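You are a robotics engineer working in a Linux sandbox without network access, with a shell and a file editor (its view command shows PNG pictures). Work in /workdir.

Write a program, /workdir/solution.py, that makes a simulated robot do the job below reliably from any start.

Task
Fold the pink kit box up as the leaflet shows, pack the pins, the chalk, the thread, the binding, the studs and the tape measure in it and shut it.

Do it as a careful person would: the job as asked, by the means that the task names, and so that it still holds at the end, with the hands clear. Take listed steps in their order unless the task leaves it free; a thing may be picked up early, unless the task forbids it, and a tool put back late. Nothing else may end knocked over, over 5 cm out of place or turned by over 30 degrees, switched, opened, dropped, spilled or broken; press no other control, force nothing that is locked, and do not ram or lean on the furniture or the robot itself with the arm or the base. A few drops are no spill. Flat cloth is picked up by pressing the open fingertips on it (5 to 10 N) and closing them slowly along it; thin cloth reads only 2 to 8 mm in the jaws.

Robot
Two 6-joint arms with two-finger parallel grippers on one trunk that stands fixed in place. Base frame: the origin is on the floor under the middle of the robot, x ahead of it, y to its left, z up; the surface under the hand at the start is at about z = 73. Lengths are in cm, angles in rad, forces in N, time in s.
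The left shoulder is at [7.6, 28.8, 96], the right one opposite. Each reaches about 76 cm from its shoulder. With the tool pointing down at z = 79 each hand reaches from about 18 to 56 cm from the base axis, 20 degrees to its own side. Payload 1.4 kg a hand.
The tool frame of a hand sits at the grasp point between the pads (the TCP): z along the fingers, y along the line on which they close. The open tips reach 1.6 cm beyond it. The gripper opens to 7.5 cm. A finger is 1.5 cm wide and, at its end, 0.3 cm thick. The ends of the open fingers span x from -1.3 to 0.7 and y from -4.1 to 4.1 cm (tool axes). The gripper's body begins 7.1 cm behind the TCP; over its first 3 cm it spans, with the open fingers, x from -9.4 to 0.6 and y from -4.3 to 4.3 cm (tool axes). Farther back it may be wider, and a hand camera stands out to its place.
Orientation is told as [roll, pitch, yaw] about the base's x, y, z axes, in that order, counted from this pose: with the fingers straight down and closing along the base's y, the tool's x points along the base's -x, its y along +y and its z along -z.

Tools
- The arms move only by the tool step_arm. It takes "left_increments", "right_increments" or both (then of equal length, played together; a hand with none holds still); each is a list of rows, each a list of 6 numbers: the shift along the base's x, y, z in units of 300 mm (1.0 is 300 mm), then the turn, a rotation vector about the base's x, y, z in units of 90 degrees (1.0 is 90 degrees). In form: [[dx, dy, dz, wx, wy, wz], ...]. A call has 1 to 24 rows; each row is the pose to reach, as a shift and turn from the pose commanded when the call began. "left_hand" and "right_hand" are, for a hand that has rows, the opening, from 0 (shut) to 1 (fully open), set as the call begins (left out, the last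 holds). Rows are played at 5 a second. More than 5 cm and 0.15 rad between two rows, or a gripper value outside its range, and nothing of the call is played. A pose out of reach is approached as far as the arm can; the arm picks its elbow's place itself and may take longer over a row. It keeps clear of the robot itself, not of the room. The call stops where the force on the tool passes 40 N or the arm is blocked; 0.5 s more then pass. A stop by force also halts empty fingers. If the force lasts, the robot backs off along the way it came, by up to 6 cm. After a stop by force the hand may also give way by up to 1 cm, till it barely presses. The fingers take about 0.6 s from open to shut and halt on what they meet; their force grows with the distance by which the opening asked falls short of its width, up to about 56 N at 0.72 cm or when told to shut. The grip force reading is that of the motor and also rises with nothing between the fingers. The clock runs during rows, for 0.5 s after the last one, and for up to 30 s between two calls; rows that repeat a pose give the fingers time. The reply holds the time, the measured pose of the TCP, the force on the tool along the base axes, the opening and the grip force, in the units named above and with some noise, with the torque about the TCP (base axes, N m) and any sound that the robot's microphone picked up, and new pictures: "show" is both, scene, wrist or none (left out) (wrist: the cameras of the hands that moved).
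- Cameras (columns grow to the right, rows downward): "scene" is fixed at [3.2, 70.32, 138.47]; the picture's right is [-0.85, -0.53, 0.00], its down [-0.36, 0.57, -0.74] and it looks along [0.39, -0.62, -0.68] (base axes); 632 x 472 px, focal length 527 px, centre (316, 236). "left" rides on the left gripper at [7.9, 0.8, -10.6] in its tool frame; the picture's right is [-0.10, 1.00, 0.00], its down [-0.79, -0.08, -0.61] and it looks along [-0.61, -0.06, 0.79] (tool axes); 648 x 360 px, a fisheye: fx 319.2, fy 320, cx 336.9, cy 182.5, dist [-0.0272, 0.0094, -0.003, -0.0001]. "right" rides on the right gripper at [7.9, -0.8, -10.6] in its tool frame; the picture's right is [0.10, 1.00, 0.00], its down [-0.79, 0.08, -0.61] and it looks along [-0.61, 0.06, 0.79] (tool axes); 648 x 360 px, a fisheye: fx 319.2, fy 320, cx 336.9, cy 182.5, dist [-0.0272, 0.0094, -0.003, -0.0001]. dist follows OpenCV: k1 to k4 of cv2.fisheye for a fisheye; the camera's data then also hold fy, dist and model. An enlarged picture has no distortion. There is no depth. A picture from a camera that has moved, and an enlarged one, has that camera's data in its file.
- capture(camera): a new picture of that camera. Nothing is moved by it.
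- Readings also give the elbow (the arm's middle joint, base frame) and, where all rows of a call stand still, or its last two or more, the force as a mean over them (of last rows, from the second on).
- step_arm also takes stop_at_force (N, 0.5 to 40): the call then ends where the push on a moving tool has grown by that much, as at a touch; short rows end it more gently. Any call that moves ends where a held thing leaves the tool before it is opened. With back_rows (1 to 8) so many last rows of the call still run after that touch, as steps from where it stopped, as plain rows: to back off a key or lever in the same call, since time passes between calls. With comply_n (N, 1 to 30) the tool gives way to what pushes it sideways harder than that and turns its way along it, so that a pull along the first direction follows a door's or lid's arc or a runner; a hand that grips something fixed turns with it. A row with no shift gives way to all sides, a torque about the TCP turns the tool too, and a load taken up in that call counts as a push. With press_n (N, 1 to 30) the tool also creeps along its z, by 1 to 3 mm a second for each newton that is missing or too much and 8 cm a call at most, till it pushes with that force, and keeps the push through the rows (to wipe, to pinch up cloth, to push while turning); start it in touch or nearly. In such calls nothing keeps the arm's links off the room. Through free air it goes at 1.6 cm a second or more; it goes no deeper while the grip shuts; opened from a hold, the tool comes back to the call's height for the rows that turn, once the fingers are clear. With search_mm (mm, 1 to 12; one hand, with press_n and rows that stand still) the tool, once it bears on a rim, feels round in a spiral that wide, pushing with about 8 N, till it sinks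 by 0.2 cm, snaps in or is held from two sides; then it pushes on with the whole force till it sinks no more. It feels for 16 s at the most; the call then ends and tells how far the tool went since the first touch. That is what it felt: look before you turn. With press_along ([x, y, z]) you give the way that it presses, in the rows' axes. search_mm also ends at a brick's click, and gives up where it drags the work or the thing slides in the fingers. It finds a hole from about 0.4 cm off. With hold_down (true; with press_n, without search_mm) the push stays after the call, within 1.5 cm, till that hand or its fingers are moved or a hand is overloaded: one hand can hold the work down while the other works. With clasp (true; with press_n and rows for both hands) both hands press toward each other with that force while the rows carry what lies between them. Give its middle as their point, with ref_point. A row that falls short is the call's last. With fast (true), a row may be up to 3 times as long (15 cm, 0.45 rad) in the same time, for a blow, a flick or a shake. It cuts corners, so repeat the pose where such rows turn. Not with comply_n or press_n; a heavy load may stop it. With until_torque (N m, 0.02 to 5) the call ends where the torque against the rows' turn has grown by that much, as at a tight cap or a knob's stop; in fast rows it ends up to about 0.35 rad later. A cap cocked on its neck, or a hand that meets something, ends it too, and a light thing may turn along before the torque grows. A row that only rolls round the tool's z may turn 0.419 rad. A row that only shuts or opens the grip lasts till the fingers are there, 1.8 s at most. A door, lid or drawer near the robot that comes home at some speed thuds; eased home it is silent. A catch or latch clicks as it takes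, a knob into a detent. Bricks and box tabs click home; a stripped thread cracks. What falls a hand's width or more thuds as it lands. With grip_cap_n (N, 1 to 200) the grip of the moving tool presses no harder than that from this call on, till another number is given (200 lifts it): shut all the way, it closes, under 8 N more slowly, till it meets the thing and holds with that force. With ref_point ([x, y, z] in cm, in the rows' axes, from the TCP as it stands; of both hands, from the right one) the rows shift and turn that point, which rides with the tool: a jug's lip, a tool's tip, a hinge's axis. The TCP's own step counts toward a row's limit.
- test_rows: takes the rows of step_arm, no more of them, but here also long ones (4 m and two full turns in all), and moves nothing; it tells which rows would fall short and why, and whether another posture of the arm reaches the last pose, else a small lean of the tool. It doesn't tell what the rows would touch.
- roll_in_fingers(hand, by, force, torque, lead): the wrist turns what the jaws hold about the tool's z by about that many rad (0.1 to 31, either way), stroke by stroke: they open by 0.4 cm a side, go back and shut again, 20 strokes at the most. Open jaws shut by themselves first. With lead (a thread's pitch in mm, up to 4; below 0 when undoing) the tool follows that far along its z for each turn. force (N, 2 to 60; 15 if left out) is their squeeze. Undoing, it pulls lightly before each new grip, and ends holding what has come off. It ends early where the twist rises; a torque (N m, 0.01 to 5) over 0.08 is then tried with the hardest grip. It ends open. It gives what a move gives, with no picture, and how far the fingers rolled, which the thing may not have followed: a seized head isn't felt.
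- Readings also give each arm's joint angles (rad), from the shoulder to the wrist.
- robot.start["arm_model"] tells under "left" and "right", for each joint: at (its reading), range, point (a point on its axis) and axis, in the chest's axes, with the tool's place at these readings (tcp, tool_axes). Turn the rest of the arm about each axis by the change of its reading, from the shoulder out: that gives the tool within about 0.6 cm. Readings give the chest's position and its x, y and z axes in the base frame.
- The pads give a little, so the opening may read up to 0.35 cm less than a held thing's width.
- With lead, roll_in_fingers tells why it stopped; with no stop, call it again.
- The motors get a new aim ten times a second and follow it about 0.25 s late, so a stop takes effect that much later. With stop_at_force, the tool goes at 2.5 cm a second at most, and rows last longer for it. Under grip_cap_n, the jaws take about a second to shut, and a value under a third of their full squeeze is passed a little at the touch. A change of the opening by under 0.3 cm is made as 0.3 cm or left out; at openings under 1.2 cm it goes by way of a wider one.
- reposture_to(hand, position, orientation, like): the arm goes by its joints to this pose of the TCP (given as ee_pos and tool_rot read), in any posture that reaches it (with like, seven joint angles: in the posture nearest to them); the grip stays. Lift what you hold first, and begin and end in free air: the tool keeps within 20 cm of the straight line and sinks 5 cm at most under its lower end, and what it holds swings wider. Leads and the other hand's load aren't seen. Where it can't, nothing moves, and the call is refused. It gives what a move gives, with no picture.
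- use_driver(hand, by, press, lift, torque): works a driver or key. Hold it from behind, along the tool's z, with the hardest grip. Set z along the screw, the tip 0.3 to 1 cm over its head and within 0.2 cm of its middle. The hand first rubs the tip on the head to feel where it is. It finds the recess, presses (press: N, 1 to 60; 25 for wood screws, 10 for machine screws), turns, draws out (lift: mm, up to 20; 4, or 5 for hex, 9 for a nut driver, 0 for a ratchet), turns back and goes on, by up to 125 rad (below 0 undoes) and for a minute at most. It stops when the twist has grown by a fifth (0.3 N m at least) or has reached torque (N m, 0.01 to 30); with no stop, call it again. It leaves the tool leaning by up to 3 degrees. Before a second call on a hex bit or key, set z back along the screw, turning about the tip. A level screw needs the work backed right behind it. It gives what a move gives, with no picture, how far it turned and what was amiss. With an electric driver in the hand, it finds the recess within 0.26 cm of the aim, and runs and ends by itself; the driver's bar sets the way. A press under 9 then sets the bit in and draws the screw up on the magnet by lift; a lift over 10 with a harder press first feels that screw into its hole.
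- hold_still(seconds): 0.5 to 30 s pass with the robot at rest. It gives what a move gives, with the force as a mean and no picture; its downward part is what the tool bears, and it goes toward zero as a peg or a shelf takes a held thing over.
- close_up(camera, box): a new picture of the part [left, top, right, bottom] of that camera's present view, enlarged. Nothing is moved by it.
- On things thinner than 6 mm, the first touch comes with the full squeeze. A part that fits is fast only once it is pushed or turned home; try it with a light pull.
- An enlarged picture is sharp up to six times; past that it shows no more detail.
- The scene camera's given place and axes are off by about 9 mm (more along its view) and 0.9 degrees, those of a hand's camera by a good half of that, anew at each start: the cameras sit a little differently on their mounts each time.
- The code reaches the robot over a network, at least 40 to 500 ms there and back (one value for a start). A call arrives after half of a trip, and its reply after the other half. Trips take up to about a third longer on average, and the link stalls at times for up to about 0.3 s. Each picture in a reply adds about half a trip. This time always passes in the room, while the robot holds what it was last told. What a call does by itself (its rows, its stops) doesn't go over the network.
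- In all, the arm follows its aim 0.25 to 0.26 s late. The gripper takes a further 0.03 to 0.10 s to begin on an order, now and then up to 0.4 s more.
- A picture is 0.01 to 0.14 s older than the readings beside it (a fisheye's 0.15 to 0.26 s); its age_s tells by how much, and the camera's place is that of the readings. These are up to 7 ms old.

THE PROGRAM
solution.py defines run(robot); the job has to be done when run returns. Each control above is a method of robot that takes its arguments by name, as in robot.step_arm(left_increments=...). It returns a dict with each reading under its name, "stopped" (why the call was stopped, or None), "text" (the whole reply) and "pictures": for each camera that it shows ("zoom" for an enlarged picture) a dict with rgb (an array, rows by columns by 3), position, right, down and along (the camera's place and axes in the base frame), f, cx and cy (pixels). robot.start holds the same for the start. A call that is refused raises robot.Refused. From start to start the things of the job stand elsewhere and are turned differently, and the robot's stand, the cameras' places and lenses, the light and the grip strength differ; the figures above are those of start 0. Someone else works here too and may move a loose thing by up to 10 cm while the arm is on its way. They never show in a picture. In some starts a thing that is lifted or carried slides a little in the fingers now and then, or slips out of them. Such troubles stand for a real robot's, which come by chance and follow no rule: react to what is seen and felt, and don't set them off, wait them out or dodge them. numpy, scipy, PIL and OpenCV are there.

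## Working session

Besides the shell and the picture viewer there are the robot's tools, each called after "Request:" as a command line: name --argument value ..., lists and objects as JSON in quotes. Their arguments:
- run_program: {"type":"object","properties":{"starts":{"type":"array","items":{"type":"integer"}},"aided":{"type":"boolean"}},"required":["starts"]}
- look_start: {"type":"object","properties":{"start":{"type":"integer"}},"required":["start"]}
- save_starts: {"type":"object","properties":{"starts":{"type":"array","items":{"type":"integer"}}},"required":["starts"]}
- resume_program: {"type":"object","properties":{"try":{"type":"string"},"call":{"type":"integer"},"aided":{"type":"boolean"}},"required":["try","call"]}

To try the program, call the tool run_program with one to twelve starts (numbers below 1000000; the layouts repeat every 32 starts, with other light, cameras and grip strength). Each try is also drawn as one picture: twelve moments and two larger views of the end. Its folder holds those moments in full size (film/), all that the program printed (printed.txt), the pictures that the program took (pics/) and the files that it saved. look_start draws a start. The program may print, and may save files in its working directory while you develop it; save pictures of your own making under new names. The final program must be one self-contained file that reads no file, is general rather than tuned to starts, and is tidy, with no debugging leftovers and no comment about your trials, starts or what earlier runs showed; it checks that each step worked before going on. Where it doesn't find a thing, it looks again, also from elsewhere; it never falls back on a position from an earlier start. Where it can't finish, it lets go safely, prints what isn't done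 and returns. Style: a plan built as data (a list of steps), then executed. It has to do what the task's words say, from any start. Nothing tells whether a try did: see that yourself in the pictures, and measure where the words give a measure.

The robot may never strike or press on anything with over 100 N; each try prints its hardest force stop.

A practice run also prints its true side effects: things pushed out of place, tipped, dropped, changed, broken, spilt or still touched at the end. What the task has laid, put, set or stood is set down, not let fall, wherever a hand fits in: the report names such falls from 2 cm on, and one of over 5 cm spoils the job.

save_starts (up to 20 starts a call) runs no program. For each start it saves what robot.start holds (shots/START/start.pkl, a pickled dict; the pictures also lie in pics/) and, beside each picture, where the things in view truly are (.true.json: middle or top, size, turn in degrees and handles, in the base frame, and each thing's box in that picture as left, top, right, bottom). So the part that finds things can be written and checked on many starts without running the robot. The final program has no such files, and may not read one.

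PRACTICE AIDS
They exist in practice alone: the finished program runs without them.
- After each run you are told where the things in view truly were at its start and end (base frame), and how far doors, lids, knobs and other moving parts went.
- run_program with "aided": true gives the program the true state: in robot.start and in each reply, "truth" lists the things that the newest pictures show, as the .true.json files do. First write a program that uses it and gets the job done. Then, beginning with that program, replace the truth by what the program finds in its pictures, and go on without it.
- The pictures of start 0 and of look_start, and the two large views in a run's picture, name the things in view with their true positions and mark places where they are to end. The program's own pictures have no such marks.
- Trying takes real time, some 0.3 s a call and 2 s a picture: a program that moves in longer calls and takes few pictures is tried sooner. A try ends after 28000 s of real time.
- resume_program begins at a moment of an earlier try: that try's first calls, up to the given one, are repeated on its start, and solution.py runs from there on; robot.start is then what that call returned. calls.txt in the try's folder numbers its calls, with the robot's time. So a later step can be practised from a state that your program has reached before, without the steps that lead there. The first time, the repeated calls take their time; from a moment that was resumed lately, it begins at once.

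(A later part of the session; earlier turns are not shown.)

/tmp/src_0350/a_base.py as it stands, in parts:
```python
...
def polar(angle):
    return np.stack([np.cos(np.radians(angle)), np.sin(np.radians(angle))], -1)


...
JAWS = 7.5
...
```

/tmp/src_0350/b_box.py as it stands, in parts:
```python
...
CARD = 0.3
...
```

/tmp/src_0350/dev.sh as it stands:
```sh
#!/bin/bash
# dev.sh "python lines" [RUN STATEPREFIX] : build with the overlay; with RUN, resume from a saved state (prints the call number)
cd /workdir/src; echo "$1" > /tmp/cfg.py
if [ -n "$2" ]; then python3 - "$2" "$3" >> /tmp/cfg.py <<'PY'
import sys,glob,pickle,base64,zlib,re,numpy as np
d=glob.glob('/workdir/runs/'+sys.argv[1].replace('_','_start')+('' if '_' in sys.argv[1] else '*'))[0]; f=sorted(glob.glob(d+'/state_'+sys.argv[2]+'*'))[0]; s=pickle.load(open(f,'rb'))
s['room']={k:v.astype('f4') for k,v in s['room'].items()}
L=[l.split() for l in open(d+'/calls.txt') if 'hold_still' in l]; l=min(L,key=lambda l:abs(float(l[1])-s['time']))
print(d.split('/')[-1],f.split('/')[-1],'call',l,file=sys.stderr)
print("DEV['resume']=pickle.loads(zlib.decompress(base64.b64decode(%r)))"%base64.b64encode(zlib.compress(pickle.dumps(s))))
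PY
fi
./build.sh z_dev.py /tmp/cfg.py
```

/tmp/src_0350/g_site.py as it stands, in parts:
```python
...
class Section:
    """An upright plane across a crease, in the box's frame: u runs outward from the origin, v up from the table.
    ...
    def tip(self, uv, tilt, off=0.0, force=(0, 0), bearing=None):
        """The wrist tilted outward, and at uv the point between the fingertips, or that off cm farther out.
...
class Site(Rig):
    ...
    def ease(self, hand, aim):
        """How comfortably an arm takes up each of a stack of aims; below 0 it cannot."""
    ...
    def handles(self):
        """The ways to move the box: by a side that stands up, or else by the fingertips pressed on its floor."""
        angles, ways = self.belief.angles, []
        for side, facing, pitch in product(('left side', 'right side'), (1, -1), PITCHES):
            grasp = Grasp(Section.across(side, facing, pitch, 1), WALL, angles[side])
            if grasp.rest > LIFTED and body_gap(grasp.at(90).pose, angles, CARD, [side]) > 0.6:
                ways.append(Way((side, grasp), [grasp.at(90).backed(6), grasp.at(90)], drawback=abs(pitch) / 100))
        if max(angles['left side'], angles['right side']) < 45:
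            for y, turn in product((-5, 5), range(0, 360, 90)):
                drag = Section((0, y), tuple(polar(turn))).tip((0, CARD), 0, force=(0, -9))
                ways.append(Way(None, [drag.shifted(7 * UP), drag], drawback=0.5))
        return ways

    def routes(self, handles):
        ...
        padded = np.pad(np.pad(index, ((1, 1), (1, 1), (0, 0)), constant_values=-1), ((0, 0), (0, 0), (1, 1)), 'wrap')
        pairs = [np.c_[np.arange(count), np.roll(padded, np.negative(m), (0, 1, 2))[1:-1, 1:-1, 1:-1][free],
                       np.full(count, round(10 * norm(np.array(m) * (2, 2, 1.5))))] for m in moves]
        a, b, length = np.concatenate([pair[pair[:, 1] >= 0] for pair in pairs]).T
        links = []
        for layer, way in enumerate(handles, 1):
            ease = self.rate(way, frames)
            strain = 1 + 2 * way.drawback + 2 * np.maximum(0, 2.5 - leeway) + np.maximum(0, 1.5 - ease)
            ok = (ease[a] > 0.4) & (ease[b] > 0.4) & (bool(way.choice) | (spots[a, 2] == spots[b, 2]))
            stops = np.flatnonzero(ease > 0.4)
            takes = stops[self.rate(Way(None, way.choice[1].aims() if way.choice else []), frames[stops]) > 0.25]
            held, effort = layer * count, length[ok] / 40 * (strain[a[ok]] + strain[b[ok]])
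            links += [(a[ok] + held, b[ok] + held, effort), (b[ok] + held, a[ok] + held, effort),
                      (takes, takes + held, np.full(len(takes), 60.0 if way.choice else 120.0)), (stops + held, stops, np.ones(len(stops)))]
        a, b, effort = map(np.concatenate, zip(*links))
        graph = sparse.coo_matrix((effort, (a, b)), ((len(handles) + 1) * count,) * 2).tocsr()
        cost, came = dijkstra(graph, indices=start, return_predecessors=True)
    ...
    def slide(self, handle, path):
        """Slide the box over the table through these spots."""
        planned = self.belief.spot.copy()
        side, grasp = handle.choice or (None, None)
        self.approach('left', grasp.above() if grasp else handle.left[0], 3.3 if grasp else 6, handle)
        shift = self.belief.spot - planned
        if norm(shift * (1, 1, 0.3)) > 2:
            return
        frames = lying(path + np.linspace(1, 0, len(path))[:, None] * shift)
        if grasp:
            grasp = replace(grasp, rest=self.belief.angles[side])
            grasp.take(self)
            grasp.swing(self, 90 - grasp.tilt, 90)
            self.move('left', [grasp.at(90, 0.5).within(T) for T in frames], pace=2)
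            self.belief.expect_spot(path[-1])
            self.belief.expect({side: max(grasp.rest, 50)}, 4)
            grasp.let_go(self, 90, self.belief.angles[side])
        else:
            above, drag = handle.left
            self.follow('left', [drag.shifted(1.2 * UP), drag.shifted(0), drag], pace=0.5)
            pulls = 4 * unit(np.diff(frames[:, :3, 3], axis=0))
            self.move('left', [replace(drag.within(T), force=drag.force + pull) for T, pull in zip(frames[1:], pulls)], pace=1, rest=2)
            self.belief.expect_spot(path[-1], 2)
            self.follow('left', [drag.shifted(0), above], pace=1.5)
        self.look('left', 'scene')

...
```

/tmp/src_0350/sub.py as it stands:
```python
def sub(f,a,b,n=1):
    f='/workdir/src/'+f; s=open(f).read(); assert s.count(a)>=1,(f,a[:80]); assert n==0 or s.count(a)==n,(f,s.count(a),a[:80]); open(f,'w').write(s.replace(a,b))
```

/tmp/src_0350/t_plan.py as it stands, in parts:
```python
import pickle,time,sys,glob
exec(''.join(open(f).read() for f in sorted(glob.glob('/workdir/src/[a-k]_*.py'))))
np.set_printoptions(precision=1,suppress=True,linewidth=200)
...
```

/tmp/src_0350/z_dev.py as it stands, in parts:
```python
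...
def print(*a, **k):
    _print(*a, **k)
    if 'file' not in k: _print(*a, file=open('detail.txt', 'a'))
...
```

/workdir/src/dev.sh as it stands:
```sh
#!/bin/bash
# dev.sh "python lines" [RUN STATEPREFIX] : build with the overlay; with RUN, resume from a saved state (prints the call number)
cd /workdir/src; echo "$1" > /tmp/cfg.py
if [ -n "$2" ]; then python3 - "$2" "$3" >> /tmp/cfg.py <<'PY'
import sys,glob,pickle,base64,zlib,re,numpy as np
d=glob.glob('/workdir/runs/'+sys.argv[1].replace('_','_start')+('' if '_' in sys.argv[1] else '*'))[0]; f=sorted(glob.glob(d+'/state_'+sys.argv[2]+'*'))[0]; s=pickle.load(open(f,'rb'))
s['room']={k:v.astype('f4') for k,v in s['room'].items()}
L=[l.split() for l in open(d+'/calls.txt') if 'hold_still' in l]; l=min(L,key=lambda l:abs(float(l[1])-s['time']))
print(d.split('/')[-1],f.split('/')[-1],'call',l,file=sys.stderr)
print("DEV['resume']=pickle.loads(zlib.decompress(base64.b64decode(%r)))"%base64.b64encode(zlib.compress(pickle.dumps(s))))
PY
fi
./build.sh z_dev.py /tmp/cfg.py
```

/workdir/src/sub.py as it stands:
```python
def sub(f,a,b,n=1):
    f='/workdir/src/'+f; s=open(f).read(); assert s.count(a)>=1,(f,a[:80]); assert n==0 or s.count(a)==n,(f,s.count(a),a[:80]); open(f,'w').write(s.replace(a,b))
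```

```bash
cd /workdir && cat src/z_dev.py; cat src/f_rig.py
```

```text
# ================================================================ development overlay
import pickle, time, base64, zlib
np.set_printoptions(precision=1, suppress=True, linewidth=200)
TRUTH, SEEN, LOG = {}, {}, []
DEV = dict(verbose=1, resume=None, stop=None, zoom=())
_call, _see, _mended = Rig.call, Rig.see, Fit.mended
def short(n): return ''.join(w[0] for w in n.split())
def dev_call(self, name, **kw):
    r = _call(self, name, **kw)
    for t in r.get('truth', []):
        n = t['name'].replace('pink kit box ', '').replace('lid wing', 'wing'); TRUTH[n] = t; SEEN[n] = self.reply['time']
    if 'click' in r['text'] or 'thud' in r['text']: note(self, [l for l in r['text'].split('\n') if 'click' in l or 'thud' in l])
    if name == 'step_arm' and (r['stopped'] or 'short' in r['text']): note(self, 'STOP', r['stopped'], [l[:150] for l in r['text'].split('\n') if 'short' in l])
    return r
def note(rig, *a): print(f"{rig.reply['time']:.0f}", *a, file=open('detail.txt', 'a'))
def dev_mended(self, shots, worked):
    f = _mended(self, shots, worked); DEV['fit'] = f"{f.share:.2f}" + ('' if f is self else ' MENDED') + ''.join(f' !{short(n)}{a:.0f}/{s:.0f}' for n, a, s in zip(PANELS, f.agree, f.shown) if s > 10 and a < .5 * s); return f
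Fit.mended = dev_mended
def status(rig):
    t = TRUTH.get('pink kit box'); s = rig.belief.spot; o = f'({s[0]:.0f},{s[1]:.0f},{wrap(s[2]):.0f})'
    if t:
        e = s - [*t['centre'][:2], t['yaw']]; e[2] = wrap(e[2]); o += f' e{e}' + (f" tilt{t['tilt']}" if t['tilt'] else '')
    for n, a in rig.belief.angles.items():
        v = TRUTH.get(n, {}).get('now', np.nan); fresh = SEEN.get(n, -9) > rig.reply['time'] - 3
        if fresh and abs(a - v) > 6 or abs(a - rig.told.get(n, 0)) > 3.5 or (fresh and abs(v - rig.told.get(n + '!', 0)) > 3.5):
            o += f" {short(n)}={a:.0f}/{v:.0f}{'' if fresh else '?'}"; rig.told[n] = a
            if fresh: rig.told[n + '!'] = v
    return o
def dev_see(self, shots, doubts=()):
    b = self.belief.copy()
    try: return _see(self, shots, doubts)
    finally:
        note(self, 'see', ''.join(s.view.camera[0] for s in shots), DEV.get('fit'), status(self))
        LOG.append((self.reply['time'], b, [(replace(s.view, rgb=cv2.imencode('.png', s.view.rgb)[1]), s.tool, np.packbits(s.hidden)) for s in shots], doubts, self.belief.copy(), dict(TRUTH), dict(SEEN)))
        pickle.dump([(t, (b.x, b.P), [(v.__dict__, tl, h) for v, tl, h in s], d, (a.x, a.P), T, S) for t, b, s, d, a, T, S in LOG[-1:]][0], open('looks.pkl', 'ab')); LOG.clear()
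Rig.call, Rig.see, Rig.told = dev_call, dev_see, {}
def peek(rig, tag, *hands, cams=('scene', 'left', 'right')):
    for c in cams: rig.call('capture', camera=c)
    t = TRUTH.get('pink kit box', {})
    note(rig, ' *', tag, np.round((np.linalg.inv(rig.frame) @ [*t['centre'], 1])[:2], 1), t.get('yaw'), t.get('tilt') or '', ' '.join(f"{short(n)}={v['now']:.0f}" for n, v in TRUTH.items() if 'now' in v and SEEN[n] > rig.reply['time'] - 1.5 and any(k in n for k in DEV.get('only', ('',)))),
         *[f"{h[0]}: F{(rig.frame[:3, :3].T @ rig.reply[h + '_wrist_force']).round().astype(int)} w{rig.width(h)} off{(np.linalg.inv(rig.frame)[:3, :3] @ (read_pose(rig.reply, h) - rig.arms[h].aim.pose)[:3, 3])}" for h in hands])
def zoom(rig, name, size=34):
    p = View.of('scene', rig.call('capture', camera='scene')['pictures']['scene']); P = rig.frame[:3, 3] + 4 * UP
    u, v = p.project(P); w = min(315, p.focal[0] * size / 2 / norm(P - p.origin)); h = min(235, w * .75); u, v = np.clip(u, w, 632 - w), np.clip(v, h, 472 - h)
    cv2.imwrite(f"z{rig.reply['time']:05.0f}_{name}.png", rig.call('close_up', camera='scene', box=[int(u - w), int(v - h), int(u + w), int(v + h)])['pictures']['zoom']['rgb'][..., ::-1])
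def save(rig, at, plan):
    rig.wait(.5)
    d = dict(at=at, first=plan[0].crease.split()[0], belief=(rig.belief.x, rig.belief.P), room=rig.room.__dict__, things=rig.things, packed=rig.packed, truth=TRUTH, time=rig.reply['time'],
             arms={h: {**a.__dict__, 'aim': a.aim.__dict__} for h, a in rig.arms.items()})
    pickle.dump(d, open(f"state_{at:02d}_{rig.reply['time']:06.1f}.pkl", 'wb'))
class Stop(BaseException): pass
_prepare, _slide, _execute, _survey, _plan = Site.prepare, Site.slide, execute, Bench.survey, best_plan
def dev_prepare(self, steps):
    at = self.plan.index(steps[0])
    if DEV['stop'] is not None and at >= DEV['stop']: save(self, at, self.plan); raise Stop
    save(self, at, self.plan); t = self.reply['time']; way = _prepare(self, steps); c = way.choice
    if self.reply['time'] > t: save(self, at, self.plan)
    c = c[0] if isinstance(c, tuple) and isinstance(c[0], Section) else c; c = getattr(c, 'section', c); c = (np.round(c.origin, 1).tolist(), c.facing, c.pitch) if isinstance(c, Section) else c if len(str(c)) < 50 else ''
    note(self, '==', at, steps[0], c, f'{self.rate(way, self.frame[None])[0]:.1f}'); return way
def dev_slide(self, handle, path):
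    note(self, 'slide', handle.choice and (handle.choice[0], handle.choice[1].section.pitch), path[0], path[-1]); _slide(self, handle, path)
def dev_execute(rig, plan):
    rig.plan = plan
    for s in plan[:DEV.get('at', DEV['resume']['at']) if DEV['resume'] else 0]: rig.worked |= Counter(s.outcome)
    return _execute(rig, plan, DEV.get('at', DEV['resume']['at']) if DEV['resume'] else 0)
Site.prepare, Site.slide, execute = dev_prepare, dev_slide, dev_execute
def dev_survey(rig):
    d = DEV['resume']
    if not d: _survey(rig); note(rig, 'things', {n: (round(float(norm(s[:2] - TRUTH[n]['centre'][:2])), 1) if n in TRUTH else s) for n, (s, f) in rig.things.items()}); return
    rig.belief = Belief(*d['belief']); rig.room = Room.__new__(Room); rig.room.__dict__.update(d['room']); rig.things, rig.packed = d['things'], d['packed'] or {}; TRUTH.update(d['truth']); SEEN.update(dict.fromkeys(TRUTH, -9))
    for h, a in d['arms'].items(): rig.arms[h].__dict__.update(a, aim=Aim(**a['aim']))
    rig.told.update(rig.belief.angles); rig.told.update({n + '!': a for n, a in rig.belief.angles.items()})
def best_plan(rig):
    d = DEV['resume']; return make_plan(d['first'], OTHER[d['first']]) if d else _plan(rig)
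Bench.survey = dev_survey
_run, _print = run, print
def print(*a, **k):
    _print(*a, **k)
    if 'file' not in k: _print(*a, file=open('detail.txt', 'a'))
def run(robot):
    try: _run(robot)
    except Stop: print('stopped')
    print('cpu', round(time.process_time()))
_move, _wait = Rig.move, Rig.wait
def traced(rig): return getattr(rig, 'tracing', False)
def dev_move(self, hand, aims, **kw):
    try:
        _move(self, hand, aims, **kw); off = (read_pose(self.reply, hand) - self.arms[hand].aim.pose)[:3, 3]
        if kw.get('free'): print(hand[0], round(self.reply['time']), *off.round(2), *np.degrees(self.arms[hand].trim).round(2), *joints(hand, self.arms[hand].aim.pose).round(2), file=open('free.txt', 'a'))
    finally:
        if traced(self):
            import inspect; f = [x for x in inspect.stack()[1:] if x.function not in ('follow', 'grip', 'move')][0]
            if f.function not in ('fly',):
                peek(self, f"{f.function[:4]}:{f.lineno}", *DEV.get('hands', [hand]), cams=DEV.get('cams', ('scene', hand)))
                if DEV.get('zooms') and hand in DEV.get('zoomhand', HANDS): zoom(self, f'{f.lineno}', DEV['zooms'])
def dev_wait(self, s):
    _wait(self, s)
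    if traced(self) and s > 1: peek(self, f'wait{s}', 'left', cams=DEV.get('cams', ('scene', 'left')))
Rig.move, Rig.wait = dev_move, dev_wait
_prep2 = Site.prepare
def dev_prepare2(self, steps):
    self.tracing = False
    if DEV.get('once') and self.__dict__.setdefault('begun', []).count(steps[0]) >= DEV['once']: save(self, self.plan.index(steps[0]), self.plan); raise Stop
    way = _prep2(self, steps); self.__dict__.setdefault('begun', []).append(steps[0]); self.tracing = self.plan.index(steps[0]) in DEV.get('trace', ()); return way
Site.prepare = dev_prepare2
_spot = Bench.spot_thing
def dev_spot(self, name, views, miss, *a):
    ok = _spot(self, name, views, miss, *a)
    if hasattr(self, 'plan'):
        t = TRUTH.get(name); s = self.things.get(name, [0 * UP])[0]; fits = [round(f[0], 2) for v in views for f in find_thing(v, THINGS[name], self.foot_at)]
        note(self, ' thing', name, ok, np.array(fits).round(2).tolist(), t and np.r_[s[:2] - t['centre'][:2], wrap(2 * (s[2] - t['yaw'])) / 2 * (not THINGS[name].round)], t and t['tilt'] or '', self.packed.get(name, ''))
    return ok
Bench.spot_thing = dev_spot
_fly = Rig.fly
def dev_fly(self, hand, goal, width=None, floor=0):
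    try: _fly(self, hand, goal, width, floor)
    except Trouble as t:
        if 'no free way' in str(t):
            pickle.dump(dict(belief=(self.belief.x, self.belief.P), room=self.room and self.room.__dict__, packed=self.packed, things=self.things, reply={k: v for k, v in self.reply.items() if k != 'pictures'}, hand=hand, goal=goal, floor=floor), open(f"noway_{self.reply['time']:06.1f}.pkl", 'wb'))
        raise
Rig.fly = dev_fly

# ---------------------------------------------------------------- moving and looking

@dataclass(frozen=True)
class Aim:
    """A pose for a tool, and the force with which it is to press there, at a point given in its own frame."""
    pose: np.ndarray
    force: np.ndarray = field(default_factory=lambda: 0 * UP)
    point: np.ndarray = field(default_factory=lambda: TIP * UP)

    def within(self, T):
        return Aim(T @ self.pose, T[..., :3, :3] @ self.force, self.point)

    def shifted(self, by):
        return Aim(pose(self.pose[..., :3, 3] + by, self.pose[..., :3, :3]))

    def backed(self, by):
        return self.shifted(-by * self.pose[..., :3, 2])

    def leaning(self, hand):
        point = dot(self.pose[..., :3, :3], self.point[..., None, :]) + self.pose[..., :3, 3]
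        return leaned(hand, joints(hand, self.pose), point, self.force)

    def command(self, hand):
        return self.leaning(hand)[0] if self.force.any() else joints(hand, self.pose)


def stacked(aims):
    return np.array([aim.pose for aim in aims])


def read_pose(reply, hand):
    return pose(reply[hand + '_ee_pos'], Rotation.from_euler('xyz', reply[hand + '_tool_rot']).as_matrix() @ FINGERS_DOWN)


def spaced(*counts):
    """Even shares up to 1, at least as many as each of these counts."""
    count = np.ceil(max(1, *counts))
    return np.arange(1, count + 1) / count


def as_rows(start, poses):
    return (twist_to(start, poses) / ([30] * 3 + [np.pi / 2] * 3)).tolist()


class Arm:
    """What one arm was last told, all in terms of its own readings."""

    def __init__(self, hand, reply):
        self.hand = hand
        self.drag, self.trim = np.zeros((2, 6))
        self.restart(reply)

    def restart(self, reply):
        self.command = read_pose(reply, self.hand)
        self.aim = Aim(self.command)

    def fell_short(self, text, path, commands):
        """The command has ended part way along the row that the reply names."""
        row, *lack = map(float, re.search(r'\(row (\d+):.*?short by ([\d.]+) cm and ([\d.]+) rad', text).groups())
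        poses = np.array([[self.command, self.aim.pose], *zip(commands, stacked(path))])
        steps = twist_to(poses[int(row) - 1], poses[int(row)])
        weights = np.array([1, 20])
        lengths = weights * norm(steps[0].reshape(2, 3))
        share = np.clip(1 - weights * lack @ lengths / (lengths @ lengths + 1e-9), 0, 1)
        self.command, aim = twisted(poses[int(row) - 1], share * steps)
        self.aim = Aim(aim)

    def rows(self, aims, pace, rest):
        """The aims on the way through these, and the poses to command for them, ahead of the joints' friction."""
        path = []
        for start, end in zip([self.aim] + aims, aims):
            step = twist_to(start.pose, end.pose)
            far = np.array([step, twist_to(*(chain(self.hand, aim.command(self.hand))[0] for aim in (start, end)))])
            point = end.point if end.force.any() else start.point
            path += [Aim(twisted(start.pose, t * step), start.force + t * (end.force - start.force), point)
                     for t in spaced(norm(far[:, :3]).max() / pace, norm(far[:, 3:]).max() / 0.115)]
        path += path[-1:] * rest
        aims, commands = [], [self.command]
        for aim, change in zip(path, np.diff([joints(self.hand, aim.pose) for aim in [self.aim] + path], axis=0)):
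            self.drag = np.clip(self.drag + change / 0.003, -1, 1)
            q = within_limits(aim.command(self.hand) + FRICTION * self.drag + self.trim)
            step = twist_to(commands[-1], off_the_trunk(self.hand, chain(self.hand, q)[0]))
            shares = spaced(norm(step[:3]) / 4.8, norm(step[3:]) / 0.145)
            aims += [aim] * len(shares)
            commands += list(twisted(commands[-1], np.outer(shares, step)))
        return aims, np.array(commands[1:])


class Rig:
    """The robot together with what is believed about it and the box."""

    def __init__(self, robot):
        self.robot, self.reply = robot, robot.start
        self.arms = {hand: Arm(hand, robot.start) for hand in HANDS}
        self.belief, self.worked = Belief(), Counter()
        self.room, self.things, self.packed = None, {}, {}
        self.clicks, self.refused = 0, []

    @property
    def frame(self):
        return lying(self.belief.spot)

    def tool(self, hand):
        return self.belief.true_tool(hand, read_pose(self.reply, hand))

    def local(self, hand):
        """A tool's pose in the box's frame."""
        return np.linalg.inv(self.frame) @ self.tool(hand)

    def width(self, hand):
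        return self.reply[hand + '_grip_width']

    def call(self, name, **arguments):
        try:
            reply = getattr(self.robot, name)(**arguments)
        except self.robot.Refused as refusal:
            raise Trouble(f'refused: {refusal}')
        if 'left_ee_pos' in reply:
            for hand in HANDS:
                travel = joints(hand, read_pose(reply, hand)) - joints(hand, read_pose(self.reply, hand))
                self.belief.arm_moved(hand, abs(travel).sum())
            self.reply = reply
        self.clicks += len(re.findall('click', reply['text']))
        if 'other arm' in reply['text']:
            self.refused.append(self.tool('right'))
        return reply

    def wait(self, seconds):
        self.call('hold_still', seconds=seconds)

    def move(self, hand, aims, pace=3.6, width=None, cap=None, rest=1, free=False):
        """Take a tool through aims in the base frame, at so many cm a row. A free move ends without touching."""
        arm = self.arms[hand]
        aims = [replace(aim, pose=self.belief.read_tool(hand, aim.pose)) for aim in aims] or [arm.aim]
        options = {} if width is None else {hand + '_hand': float(np.clip(width / JAWS, 0, 1))}
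        options.update({} if cap is None else {'grip_cap_n': cap})
        self.pursue(arm, aims, pace, rest, options)
        if free:
            miss = joints(hand, arm.aim.pose) - joints(hand, read_pose(self.reply, hand))
            arm.trim = np.clip(arm.trim + 0.5 * np.clip(miss, -0.03, 0.03), -0.03, 0.03)

    def pursue(self, arm, aims, pace, rest, options):
        for _ in range(4):
            aims = aims and self.play(arm, *arm.rows(aims, pace, rest), options)

    def play(self, arm, path, commands, options):
        """Send the rows. Card that shifts in the jaws may stop a call; then return the aims that are left."""
        for first in range(0, len(path), 24):
            reply = self.call('step_arm', **{arm.hand + '_increments': as_rows(arm.command, commands[first:first + 24])}, **options)
            if not reply['stopped'] and 'short' not in reply['text']:
                arm.aim, arm.command = path[first:first + 24][-1], commands[first:first + 24][-1]
                continue
            if not reply['stopped']:
                arm.fell_short(reply['text'], path[first:], commands[first:])
                raise Trouble('the arm fell short')
            other = self.arms[OTHER[arm.hand]]
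            holding = other.aim
            arm.restart(reply)
            other.restart(reply)
            if holding.force.any():
                with suppress(Halted):
                    self.pursue(other, [holding], 1, 1, {})
            if 'held thing' not in reply['stopped']:
                raise Halted(reply['stopped'])
            return path[first + int(re.search(r'row (\d+)', reply['stopped']).group(1)) - 1:]
        return []

    def follow(self, hand, aims, **options):
        """As move, with aims in the box's frame."""
        self.move(hand, [aim.within(self.frame) for aim in aims], **options)

    def grip(self, hand, width, cap=None, rest=2):
        self.move(hand, [], width=width, cap=cap, rest=rest)

    def room_gap(self, middles, radii):
        return self.room.gap(middles, radii, max((thing.size[2] for name, thing in THINGS.items() if name not in self.packed), default=0))

    def clearances(self, hand, T):
        """For poses of a tool: its gaps to the trunk, the other arm, the table, the box and the surroundings."""
        at = arm_balls(hand, T)
        gaps = [trunk_gap(hand, T) - 0.5, arms_gap(hand, T, self.tool(OTHER[hand])) - 1.5, (at[..., 2] - ARM_RADII).min(-1) - TABLE]
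        if self.room:
            gaps += [(card_gap(self.belief.frames(), at) - ARM_RADII).min(-1), self.room_gap(balls(hand, T), BALLS[:, 3])]
        return np.array(gaps)

    def flight(self, hand, goal, floor):
        """The room to spare and the aims for a way through free air, by higher postures where the direct one is too tight."""
        start, end = joints(hand, self.tool(hand)), joints(hand, goal)

        def raised(q, reach, height):
            ahead = np.array([np.cos(q[0]), -SIGN[hand] * np.sin(q[0]), 0])
            place = SHOULDER[hand] * (1, 1, 0) + reach * ahead + height * UP
            return np.r_[joints(hand, pose(place, axes_of(-UP, -ahead)))[:5], q[5]]

        def lifted(height, back=0):
            return [joints(hand, Aim(T).backed(back).shifted(height * UP).pose) for T in (self.tool(hand), goal)]

        highs = (30, 86), (30, 93), (24, 93), (24, 102), (30, 106)
        detours = [[], lifted(4), lifted(9), lifted(2, 8)] + [[raised((start + end) / 2, *high)] for high in highs]
        detours += [[first, raised(first, *high), raised(last, *high), last] for first, last in (lifted(3), lifted(2, 8)) for high in highs]
        best = None
        for detour in detours:
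            stops = [start, *detour, end]
            q = np.concatenate([np.linspace(a, b, int(abs(b - a).max() / 0.07) + 2)[1:] for a, b in zip(stops, stops[1:])])
            path = chain(hand, np.r_[[start], q])[0]
            gaps = self.clearances(hand, path)
            gaps[2] -= floor
            ends = gaps[:, [0, -1], None] - 0.3
            away = norm(path[:, :3, 3] - path[[0, -1], None, :3, 3])
            wanted = np.maximum(np.minimum(ends.min(1), 2), np.minimum((ends + 0.3 * away).min(1), 0.5))
            comfort = np.clip(wanted - gaps, 0, np.maximum(wanted - 0.5, 0))
            spare = min((gaps - wanted + 0.7 * comfort).min(), 30 * joint_room(q[:-1]).min(initial=1))
            if best is None or spare > best[0]:
                best = spare, [Aim(T) for T in path[1:]]
            if spare >= 0:
                break
        return best

    def fly(self, hand, goal, width=None, floor=0):
        spare, path = self.flight(hand, goal, floor)
        if spare < -1.5:
            raise Trouble(f'no free way for the {hand} arm')
        self.move(hand, path, width=width, rest=2, free=True)

    def parked(self, hand):
        return norm(twist_to(self.tool(hand), PARKED[hand])[:3]) < 5

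    def park(self, hand):
        """Take an arm out of the way, after the other one if that is idle and hinders it."""
        if self.parked(hand):
            return
        if not self.parked(OTHER[hand]) and not self.arms[OTHER[hand]].aim.force.any():
            own, other = (self.flight(arm, PARKED[arm], 0)[0] for arm in (hand, OTHER[hand]))
            if own < min(0, other):
                self.fly(OTHER[hand], PARKED[OTHER[hand]])
        self.fly(hand, PARKED[hand])

    def picture(self, camera):
        view = View.of(camera, self.call('capture', camera=camera)['pictures'][camera])
        tool = None if camera == 'scene' else read_pose(self.reply, camera)
        true = self.belief.true_view(view, tool)
        hidden = np.any([true.fingers(self.tool(hand), self.width(hand)) if hand == camera
                         else true.cover(arm_balls(hand, self.tool(hand)), ARM_RADII) for hand in HANDS], 0)
        return Shot(view, tool, hidden, np.where(hidden, np.nan, pinkness(view.rgb)))

    @staticmethod
    def search(priors, shots):
        """The best fit of the box to these pictures, wherever it lies, if it is folded as in one of the priors."""
        guesses = []
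        for prior, shot in product(priors, shots):
            near = prior.spot[:2] if prior.spot.any() else np.array([40.0, 0])
            for spot in likely_spots(prior.true_view(shot.view, shot.tool), shot.pink, prior.angles, near):
                guesses.append(prior.copy())
                guesses[-1].expect_spot(spot)
        return Fit.best(sorted(guesses, key=lambda guess: sum(shot.overlap(guess) for shot in shots) @ (-1, 1))[:8], shots)

    def see(self, shots, doubts=()):
        """Measure the box, also trying out other angles (doubts) for some creases. Return how far it had shifted."""
        before = self.belief.copy()
        before.loosen(0.15, 0.4, 1.5)
        guesses = [before] + [before.supposing(doubt) for doubt in doubts]
        fit = Fit.best(guesses, shots).mended(shots, self.worked)
        if not fit.holds(0.65, 0.85):
            shots = [self.picture('scene')] + [shot for shot in shots if shot.view.camera != 'scene']
            for guess in guesses:
                guess.loosen(0.5, 1.5, 3)
            fit = Fit.best(guesses, shots).mended(shots, self.worked)
        if not fit.holds(0.65, 0.85):
            found = self.search(guesses, shots).mended(shots, self.worked)
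            fit = found if found.holds(0.6, 0.88, 100) and found.score > fit.score else fit
        if not fit.holds(0.5, 0.82):
            raise Trouble('the box is not to be made out')
        self.belief = fit.belief
        return norm(self.belief.spot[:2] - before.spot[:2]) + 0.25 * abs(wrap(self.belief.spot[2] - before.spot[2]))

    def look(self, *cameras, doubts=()):
        return self.see([self.picture(camera) for camera in cameras], doubts)
```

```bash
cd /workdir && python3 - <<'E'
import sys; sys.path.insert(0,'/workdir/src')
from sub import sub
sub('g_site.py',"ok = (ease[a] > 0.4) & (ease[b] > 0.4) & (bool(way.choice) | (spots[a, 2] == spots[b, 2]))","ok = (ease[a] > 0.4) & (ease[b] > 0.4)")
E
(python3 src/t_plan.py 100_66 100_68 > /tmp/o1.txt &  python3 src/t_plan.py 100_100 100_98 > /tmp/o2.txt; wait; cat /tmp/o1.txt /tmp/o2.txt); grep -h "slide None" runs/09[89]*/detail.txt runs/100*/detail.txt runs/088*/detail.txt -A2 | cut -c1-150 | head -60
```

```text
100_66 [33.85 25.68 11.09]: >drag(32,30,89) Pr Fo Pr Fo >(30,38,-145) Ea >(34,34,173) Ea Pr >(32,36,-157) Ra0.6 Ro0.6 Ea0.9 Ea >(56,20,83) Pr Fo Pr >(44,24,137) >(26,30,-109) Fo0.4 >(30,50,179) Pr Fo Fe[  56.   12. -135.] Pa >(32,8,47) Pa Pa Pa Fe[46. 22. 15.] Pa Pa >(30,4,-7) Cr1.0 Sh 10 legs 39 s
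100_68 [ 31.09  17.74 -54.67]: >drag(31,30,-103) Pr Fo1.0 Pr >(29,30,-91) Fo >(29,40,-139) Ea >(35,40,-175) Ea Pr >(29,34,173) Ra0.7 Ro0.7 Ea >(51,26,65) Ea0.9 Pr >(57,24,77) Fo Pr Fo0.9 >(45,22,35) Pr Fo Pa Pa Fe[ 30.   0. -60.] Pa Pa Pa Pa >(33,16,11) Cr0.4 Sh0.4 9 legs 43 s
100_100 [ 31.23  17.39 -55.25]: >drag(33,29,-97) Pr Fo Pr Fo Ea0.8 >(35,39,-169) Ea Pr >(29,33,173) Ra0.8 Ro0.8 Ea >(35,41,-169) Ea >(57,23,77) Pr Fo Pr Fo0.8 >(45,21,35) Pr Fo Pa Pa Fe[ 30.   0. -30.] Pa Pa Pa Pa0.9 >(33,15,11) Cr0.4 Sh0.4 7 legs 37 s
100_98 [33.99 25.58 11.15]: >drag(32,30,83) Pr Fo Pr Fo >(30,38,-151) Ea >(34,28,167) Ea Pr Ra Ro Ea >(34,40,-151) Ea >(22,82,155) Pr Fo0.9 Pr Fo >(30,50,179) Pr Fo Fe[ 52.  12. -90.] Pa >(32,8,47) Pa Pa Pa Fe[50. 20. 30.] Pa Pa >(32,6,-1) Cr Sh 8 legs 34 s
112 slide None [ 48.2  24.5 154.9] [ 34.2  44.5 154.9]
120 see l 0.86 !lbe6/13 (48,25,155) e[-0.4 -0.1 -0.1]
135 see ls 0.85 !rbe11/24 !rw2/12 (37,40,156) e[-0.5  0.3 -0.3]
--
100 slide None [37.8 18.8  8. ] [39.8 22.8  8. ]
104 see l 0.77 !bw2/15 (38,19,8) e[ 0.2  0.2 -0.2]
114 see ls 0.91 !bw1/15 (39,22,8) e[0.2 0.2 0.4]
--
140 slide None [39.5 21.8  8.1] [51.5 25.8  8.1]
147 see l 0.77 !bw1/14 (40,22,8) e[0.1 0.2 0.2]
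160 see ls 0.91 !bw3/12 (48,25,7) e[0.2 0.4 0.9]
--
218 slide None [48.5 24.8  6.9] [42.5 20.8  6.9]
226 see l 0.73 !bw0/15 (48,25,7) e[0.1 0.4 1. ]
238 see ls 0.89 !bw0/15 (44,22,7) e[0.2 0.3 0.4]
--
188 slide None [ 32.1  21.8 -61.6] [ 34.1  19.8 -61.6]
194 see l 0.83 !bw1/17 (32,22,-62) e[0.6 0.9 1.3]
206 see ls 0.85 !bw1/15 (34,20,-62) e[0.6 0.8 0.5]
--
108 slide None [ 32.2  21.7 -18.3] [ 40.2  29.7 -18.3]
113 see l 0.69 !bw0/16 (32,22,-18) e[-1.   0.1 -0.5]
124 see ls 0.90 !bw2/17 (38,27,-17) e[-0.9  0.2 -0.4]
--
160 slide None [ 38.4  27.3 -17.4] [ 44.4  27.3 -17.4]
176 see l 0.68 !bw0/15 (38,27,-17) e[-0.8  0.2 -0.4]
187 see ls 0.88 !bw0/14 (43,27,-18) e[-0.9  0.2 -0. ]
187 slide None [ 42.7  27.3 -18. ] [ 44.7  27.3 -18. ]
196 see l 0.68 !bw0/15 (43,27,-18) e[-0.9  0.3  0. ]
206 see ls 0.89 !bw0/15 (44,27,-18) e[-0.8  0.2 -0.8]
--
119 slide None [ 34.6   8.4 -21.3] [ 40.6  26.4 -21.3]
124 see l 0.68 !bw0/15 (35,8,-21) e[-0.4 -0.  -0.4]
140 see ls 0.89 !bw3/19 (39,22,-22) e[-0.4 -0.   0.4]
140 slide None [ 39.1  21.7 -21.6] [ 43.1  27.7 -21.6]
145 see l 0.68 !bw0/15 (39,22,-22) e[-0.4 -0.1  0.3]
157 see ls 0.85 !bw3/20 (42,26,-21) e[-0.4  0.  -0.1]
--
249 slide None [ 42.2  25.8 -20.7] [ 44.2  23.8 -20.7]
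264 see l 0.71 !bw2/15 (42,26,-21) e[-0.4  0.   0.3]
275 see ls 0.85 !bw1/17 (44,24,-21) e[-0.4 -0.   0.1]
--
90 slide None [ 29.7   9.3 -70.3] [ 35.7  29.3 -70.3]
95 see l 0.76 !bw1/16 (30,9,-70) e[-0.1  0.5  0.6]
110 see ls 0.88 !bw9/20 !rbe13/31 (35,24,-66) e[-0.2  0.6  0.6]
--
99 slide None [37.1 24.9 16.3] [37.1  8.9 16.3]
108 see l 0.89 (37,25,16) e[ 1.1 -0.2  0.2]
120 see ls 0.95 !l4/15 (37,15,14) e[ 1.1 -0.4 -0.5]
--
168 slide None [37.  15.  14.2] [51.  29.  14.2]
182 see l 0.92 (37,15,15) e[ 1.1 -0.4 -0.5]
196 see ls 0.91 !l6/14 (47,24,19) e[ 1.  -0.4 -0.4]
--
98 slide None [ 32.9  27.9 -18.2] [ 22.9  39.9 -18.2]
103 see l 0.73 !bw3/14 (33,28,-18) e[0.7 0.8 0.8]
115 see ls 0.78 !bw3/16 !ls1/11 (26,37,-18) e[0.2 0.6 0.2]
115 slide None [ 25.6  36.7 -17.8] [ 23.6  38.7 -17.8]
120 see l 0.80 !bw3/15 !ls2/15 (26,37,-18) e[0.2 0.6 0.1]
130 see ls 0.81 !bw5/15 !ls1/15 (24,38,-18) e[0.2 0.6 0.9]
```

```bash
cd /workdir && python3 - <<'E'
import sys; sys.path.insert(0,'/workdir/src')
from sub import sub
sub('g_site.py',"drag = Section((0, y), tuple(polar(turn))).tip((0, CARD), 0, force=(0, -9))","drag = Section((0, y), tuple(polar(turn))).tip((0, CARD), 0, force=(0, -12))")
sub('g_site.py',"3.3 if grasp else 6, handle)","3.3 if grasp else JAWS, handle)")
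E
src/dev.sh "DEV.update(stop=1)"
```

```text
2573 ../solution.py
```

Request:
run_program --starts '[66,100]' --aided true

```text
start 66: the program ran to its end; ended at 1336 s after 467 calls; force stops 0; side effects: none; picture: runs/101_start66/film.png
truly, at the start (base frame, cm): pink kit box middle [33.4, 25.7, 73.1], turned 11.0 degrees; pins middle [65.4, 2.1, 74.8], turned -80.0 degrees; pink kit box inside top [33.4, 25.9, 73.3], turned 11.0 degrees; chalk middle [57.4, -8.3, 74.7], turned -90.0 degrees; thread middle [47.5, 0.4, 74.8], turned -76.0 degrees; binding middle [48.4, -9.2, 74.8], turned -87.0 degrees; studs middle [66.3, -7.4, 74.8], turned -84.0 degrees; tape measure middle [56.4, 1.0, 74.8], turned -84.0 degrees; pink kit box front wall middle [35.5, 15.3, 73.1], turned to -0.0 degrees (shut 90.0, open 0.0); pink kit box left front ear middle [22.8, 12.6, 73.1], turned to -0.0 degrees (shut 90.0, open 0.0); pink kit box wall top middle [36.1, 12.7, 73.1], turned to -0.0 degrees (shut 90.0, open 0.0); pink kit box inner wall middle [36.6, 10.0, 73.1], turned to -0.0 degrees (shut 90.0, open 0.0); pink kit box left side middle [20.6, 23.1, 73.1], turned to 0.0 degrees (shut 90.0, open 0.0); pink kit box right front ear middle [48.4, 17.8, 73.1], turned to -0.0 degrees (shut 90.0, open 0.0); pink kit box back wall middle [31.4, 36.1, 73.1], turned to -0.0 degrees (shut 90.0, open 0.0); pink kit box left back ear middle [18.6, 33.5, 73.1], turned to 0.0 degrees (shut 90.0, open 0.0)
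truly, at the end (base frame, cm): pink kit box middle [32.7, 24.5, 73.1], turned 40.0 degrees; pins middle [65.4, 2.1, 74.8], turned -80.0 degrees; pink kit box inside top [32.6, 24.7, 73.3], turned 40.0 degrees; chalk middle [57.4, -8.3, 74.7], turned -90.0 degrees; thread middle [47.5, 0.4, 74.8], turned -76.0 degrees; binding middle [48.4, -9.2, 74.8], turned -87.0 degrees; studs middle [66.3, -7.4, 74.8], turned -84.0 degrees; tape measure middle [56.4, 1.0, 74.8], turned -84.0 degrees; pink kit box left side middle [22.8, 16.2, 73.9], turned to 18.4 degrees (shut 90.0, open 0.0); pink kit box left front ear middle [29.7, 8.0, 73.9], turned to 0.2 degrees (shut 90.0, open 0.0); pink kit box left back ear middle [16.0, 24.2, 73.9], turned to 0.3 degrees (shut 90.0, open 0.0); pink kit box front wall middle [39.5, 16.4, 73.2], turned to 0.3 degrees (shut 90.0, open 0.0); pink kit box wall top middle [41.3, 14.4, 73.2], turned to -0.0 degrees (shut 90.0, open 0.0); pink kit box back wall middle [25.9, 32.6, 73.2], turned to 0.0 degrees (shut 90.0, open 0.0); pink kit box inner wall middle [43.0, 12.3, 73.2], turned to -0.0 degrees (shut 90.0, open 0.0); pink kit box right side middle [42.7, 33.0, 73.2], turned to 0.3 degrees (shut 90.0, open 0.0)
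truly, parts that move: pink kit box front wall turns from 90 (shut) to 0 (open) degrees: -0 at the start, -0 to 0.3 on the way, 0.3 at the end; pink kit box left front ear turns from 90 (shut) to 0 (open) degrees: -0 at the start, -0 to 0.2 on the way, 0.2 at the end; pink kit box wall top turns from 90 (shut) to 0 (open) degrees: -0 at the start, -0 to -0 on the way, -0 at the end; pink kit box inner wall turns from 90 (shut) to 0 (open) degrees: -0 at the start, -0 to -0 on the way, -0 at the end; pink kit box left side turns from 90 (shut) to 0 (open) degrees: 0 at the start, 0 to 44.8 on the way, 18.4 at the end; pink kit box right front ear turns from 90 (shut) to 0 (open) degrees: -0 at the start, -0 to -0 on the way, -0 at the end; pink kit box back wall turns from 90 (shut) to 0 (open) degrees: -0 at the start, -0 to 0.1 on the way, 0 at the end; pink kit box left back ear turns from 90 (shut) to 0 (open) degrees: 0 at the start, 0 to 0.3 on the way, 0.3 at the end
While lifting the left side: the box does not lie where it can be worked on
While lifting the left side: the box does not lie where it can be worked on
While lifting the left side: the box does not lie where it can be worked on
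While lifting the left side: the box does not lie where it can be worked on
stopped
cpu 314

start 100: the program ran to its end; ended at 167 s after 70 calls; force stops 0; side effects: none; picture: runs/101_start100/film.png
truly, at the start (base frame, cm): pink kit box middle [30.0, 17.3, 73.1], turned -55.0 degrees; pins middle [43.3, -11.4, 74.8], turned 114.0 degrees; pink kit box inside top [30.1, 17.4, 73.3], turned -55.0 degrees; chalk middle [48.6, 0.7, 74.7], turned 104.0 degrees; thread middle [60.3, -5.3, 74.8], turned 118.0 degrees; binding middle [57.0, 3.8, 74.8], turned 107.0 degrees; studs middle [40.1, -2.3, 74.8], turned 110.0 degrees; tape measure middle [51.7, -8.1, 74.8], turned 110.0 degrees; pink kit box right front ear middle [28.5, 0.4, 73.1], turned to -0.0 degrees (shut 90.0, open 0.0); pink kit box front wall middle [21.2, 11.3, 73.1], turned to -0.0 degrees (shut 90.0, open 0.0); pink kit box right side middle [37.4, 6.5, 73.1], turned to 0.0 degrees (shut 90.0, open 0.0); pink kit box wall top middle [19.0, 9.7, 73.1], turned to -0.0 degrees (shut 90.0, open 0.0); pink kit box back wall middle [38.7, 23.3, 73.1], turned to -0.0 degrees (shut 90.0, open 0.0); small work board middle [50.2, -3.8, 73.4], turned 110.0 degrees; pink kit box inner wall middle [16.8, 8.2, 73.1], turned to -0.0 degrees (shut 90.0, open 0.0); pink kit box left side middle [22.6, 28.1, 73.1], turned to 0.0 degrees (shut 90.0, open 0.0)
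truly, at the end (base frame, cm): pink kit box middle [30.2, 23.1, 73.1], turned -65.0 degrees; pins middle [43.3, -11.4, 74.8], turned 114.0 degrees; pink kit box inside top [30.4, 23.2, 73.3], turned -65.0 degrees; chalk middle [48.6, 0.7, 74.7], turned 104.0 degrees; thread middle [60.3, -5.3, 74.8], turned 118.0 degrees; binding middle [57.0, 3.8, 74.8], turned 107.0 degrees; studs middle [40.1, -2.3, 74.8], turned 110.0 degrees; tape measure middle [51.7, -8.1, 74.8], turned 110.0 degrees; pink kit box left side middle [24.8, 34.7, 74.3], turned to 29.5 degrees (shut 90.0, open 0.0); pink kit box left back ear middle [34.4, 39.1, 74.3], turned to 0.2 degrees (shut 90.0, open 0.0); pink kit box left front ear middle [15.1, 30.1, 74.3], turned to -0.0 degrees (shut 90.0, open 0.0); pink kit box back wall middle [39.8, 27.6, 73.2], turned to 0.2 degrees (shut 90.0, open 0.0); pink kit box front wall middle [20.6, 18.6, 73.2], turned to 0.1 degrees (shut 90.0, open 0.0); pink kit box left lid wing middle [44.1, 42.9, 73.2], turned to 0.1 degrees (shut 90.0, open 0.0); pink kit box wall top middle [18.1, 17.5, 73.2], turned to -0.0 degrees (shut 90.0, open 0.0); pink kit box lid middle [48.9, 31.8, 73.2], turned to -0.2 degrees (shut 90.0, open 0.0)
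truly, parts that move: pink kit box right front ear turns from 90 (shut) to 0 (open) degrees: -0 at the start, -0 to -0 on the way, -0 at the end; pink kit box front wall turns from 90 (shut) to 0 (open) degrees: -0 at the start, -0 to 0.1 on the way, 0.1 at the end; pink kit box right side turns from 90 (shut) to 0 (open) degrees: 0 at the start, 0 to 0.3 on the way, 0.3 at the end; pink kit box wall top turns from 90 (shut) to 0 (open) degrees: -0 at the start, -0 to -0 on the way, -0 at the end; pink kit box back wall turns from 90 (shut) to 0 (open) degrees: -0 at the start, -0 to 0.3 on the way, 0.2 at the end; pink kit box inner wall turns from 90 (shut) to 0 (open) degrees: -0 at the start, -0 to -0 on the way, -0 at the end; pink kit box left side turns from 90 (shut) to 0 (open) degrees: 0 at the start, 0 to 63.5 on the way, 29.5 at the end; pink kit box right back ear turns from 90 (shut) to 0 (open) degrees: 0 at the start, 0 to 0.3 on the way, 0.3 at the end
stopped
cpu 27
```

```bash
cd /workdir && grep -v " see l " runs/101_start66/detail.txt | cut -c1-140 | head -60; cut -c1-140 runs/101_start100/detail.txt | tail -12
```

```text
0 see slr 0.91 (34,26,11) e[0.4 0.1 0.1]
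12 see s 0.93 (34,26,11) e[0.4 0.  0.4]
20 see r 0.81 (33,25,11) e[ 0.  -0.3  0.3]
26 see r 0.82 !lfe15/31 (34,25,11) e[ 0.1 -0.2  0. ]
30 see r 0.79 !fw1/15 (34,25,11) e[ 0.1 -0.2  0.1]
39 see r 0.78 !fw2/17 !bw7/17 (34,25,11) e[ 0.2 -0.2 -0.1]
98 things {'pins': 0.2, 'chalk': 0.2, 'thread': 0.2, 'binding': 0.2, 'studs': 0.5, 'tape measure': 0.1}
103 slide None [33.7 25.4 10.8] [31.7 29.4 82.8]
124 see ls 0.87 !lw13/27 (30,24,13) e[ 0.2 -0.2 -0.8]
124 slide None [30.1 23.8 13.2] [32.1 29.8 85.2]
148 see ls 0.86 !bw3/11 !lw13/27 (30,23,14) e[ 0.2 -0.2 -0.4]
148 slide None [29.9 23.4 13.6] [31.9 29.4 85.6]
171 see ls 0.87 !bw4/11 !lw13/27 (30,23,14) e[ 0.2 -0.2  0.1]
171 slide None [30.  23.1 14.1] [32.  31.1 86.1]
195 see ls 0.85 !bw2/11 !lw10/25 (30,24,15) e[ 0.2 -0.2 -0.2]
195 slide None [29.9 24.1 14.8] [31.9 30.1 86.8]
219 see ls 0.86 !bw4/11 !lw13/27 (30,24,15) e[ 0.2 -0.2  0.2]
219 slide None [30.  23.9 15.2] [32.  29.9 87.2]
243 see ls 0.86 (30,24,16) e[ 0.2 -0.2 -0.5]
243 slide None [30.2 24.5 15.5] [32.2 30.5 87.5]
267 see ls 0.87 (31,25,16) e[ 0.2 -0.2 -0.7]
While lifting the left side: the box does not lie where it can be worked on
329 see llrrs 0.90 !bw6/13 (31,25,16) e[ 0.2 -0.2 -0.7]
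332 slide None [30.6 25.2 16.3] [32.6 29.2 88.3]
350 see ls 0.84 !lw10/27 (30,23,18) e[ 0.2 -0.2  0.2]
350 slide None [30.3 22.5 18.2] [34.3 26.5 84.2]
373 see ls 0.85 !bw3/13 (31,22,19) e[ 0.2 -0.1 -0.3]
373 slide None [30.5 22.4 18.7] [34.5 26.4 84.7]
396 see ls 0.85 !bw2/13 (31,22,19) e[ 0.2 -0.1 -0.6]
396 slide None [31.1 22.5 19.4] [31.1 30.5 85.4]
419 see ls 0.80 !lbe9/21 !lw6/32 (30,24,20) e[ 0.2 -0.1 -0.7]
419 slide None [30.1 23.7 20.3] [32.1 29.7 86.3]
443 see ls 0.83 !lw8/30 (30,24,21) e[ 0.2 -0.1 -0.4]
443 slide None [30.1 23.6 20.6] [32.1 29.6 86.6]
467 see ls 0.84 !lw8/26 (30,24,21) e[ 0.2 -0.2 -0.3]
467 slide None [30.2 23.5 20.7] [32.2 29.5 86.7]
491 see ls 0.88 !lw9/22 (30,24,21) e[ 0.2 -0.2  0. ]
While lifting the left side: the box does not lie where it can be worked on
554 see llrrs 0.91 !bw5/12 (30,24,21) e[ 0.2 -0.2  0.1]
556 slide None [30.3 23.9 21.1] [32.3 29.9 87.1]
575 see ls 0.87 !lw9/25 (30,23,22) e[ 0.2 -0.1 -0.3]
575 slide None [30.4 23.5 21.7] [32.4 29.5 87.7]
598 see ls 0.85 !lw10/32 (31,23,22) e[ 0.3 -0.1 -0.3]
598 slide None [30.6 23.5 21.7] [32.6 29.5 87.7]
622 see ls 0.87 !lw9/20 (31,23,22) e[ 0.2 -0.2 -0. ]
622 slide None [30.6 23.3 22. ] [32.6 29.3 88. ]
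646 see ls 0.88 (31,23,22) e[ 0.2 -0.1  0.2]
646 slide None [30.7 23.3 22.2] [32.7 29.3 88.2]
670 see ls 0.88 (31,23,22) e[ 0.2 -0.1  0.4]
670 slide None [30.8 23.3 22.4] [32.8 29.3 88.4]
693 see ls 0.85 !lw12/32 (31,23,22) e[ 0.2 -0.1 -0.5]
693 slide None [30.9 23.4 22.5] [30.9 31.4 88.5]
717 see ls 0.82 !lbe9/20 !lw6/31 (30,25,23) e[ 0.2 -0.1 -0.2]
While lifting the left side: the box does not lie where it can be worked on
779 see llrrs 0.91 !bw5/13 !l5/12 (30,25,23) e[ 0.2 -0.  -0.2]
781 slide None [30.3 25.1 22.8] [32.3 29.1 88.8]
799 see ls 0.85 !lw8/31 (30,23,24) e[ 0.2 -0.2  0.1]
799 slide None [30.4 22.9 24.1] [32.4 28.9 84.1]
823 see ls 0.82 !bw2/11 !lw7/31 (30,23,24) e[ 0.2 -0.1  0.2]
823 slide None [30.5 22.9 24.2] [32.5 28.9 84.2]
90 things {'pins': 0.9, 'chalk': 1.1, 'thread': 1.1, 'binding': 1.1, 'studs': 1.3, 'tape measure': 1.4}
95 slide None [ 31.2  17.4 -55.2] [  31.2   29.4 -103.2]
103 see l 0.77 !bw0/12 (31,17,-55) e[ 1.2 -0.  -0.4]
114 see ls 0.95 (31,23,-64) e[ 1.1 -0.  -0.2]
121 == 0 lifting the left side ([-10.6, 2.7], 1, 0) 1.5
123 see l 0.93 (31,23,-64) e[ 1.2 -0.  -0.1]
142 see l 0.80 !bw1/19 !lbe12/31 (31,23,-65) e[ 1.1 -0.   0.5] ls=17/17
144 == 0 lifting the left side ([-10.6, 2.7], 1, 0) 1.4
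147 see l 0.85 (31,23,-64) e[ 1.2 -0.1  0.6]
165 see l 0.72 !bw1/18 !rbe7/23 (31,23,-65) e[1.  0.1 0.3] ls=30/30
stopped
cpu 27
```

```bash
cd /workdir && cp /tmp/src_0350/g_site.py src/g_site.py && python3 - <<'E'
import cv2,glob,numpy as np
ims=[]
for r in ['100_start66','100_start98','100_start68','100_start100']:
    f=sorted(glob.glob(f'/workdir/runs/{r}/pics/*scene.png'))[1]; ims.append(cv2.imread(f)); print(f)
cv2.imwrite('/tmp/a.png',np.vstack([np.hstack(ims[:2]),np.hstack(ims[2:])]))
E
```

```text
/workdir/runs/100_start66/pics/003_scene.png
/workdir/runs/100_start98/pics/003_scene.png
/workdir/runs/100_start68/pics/003_scene.png
/workdir/runs/100_start100/pics/003_scene.png
```

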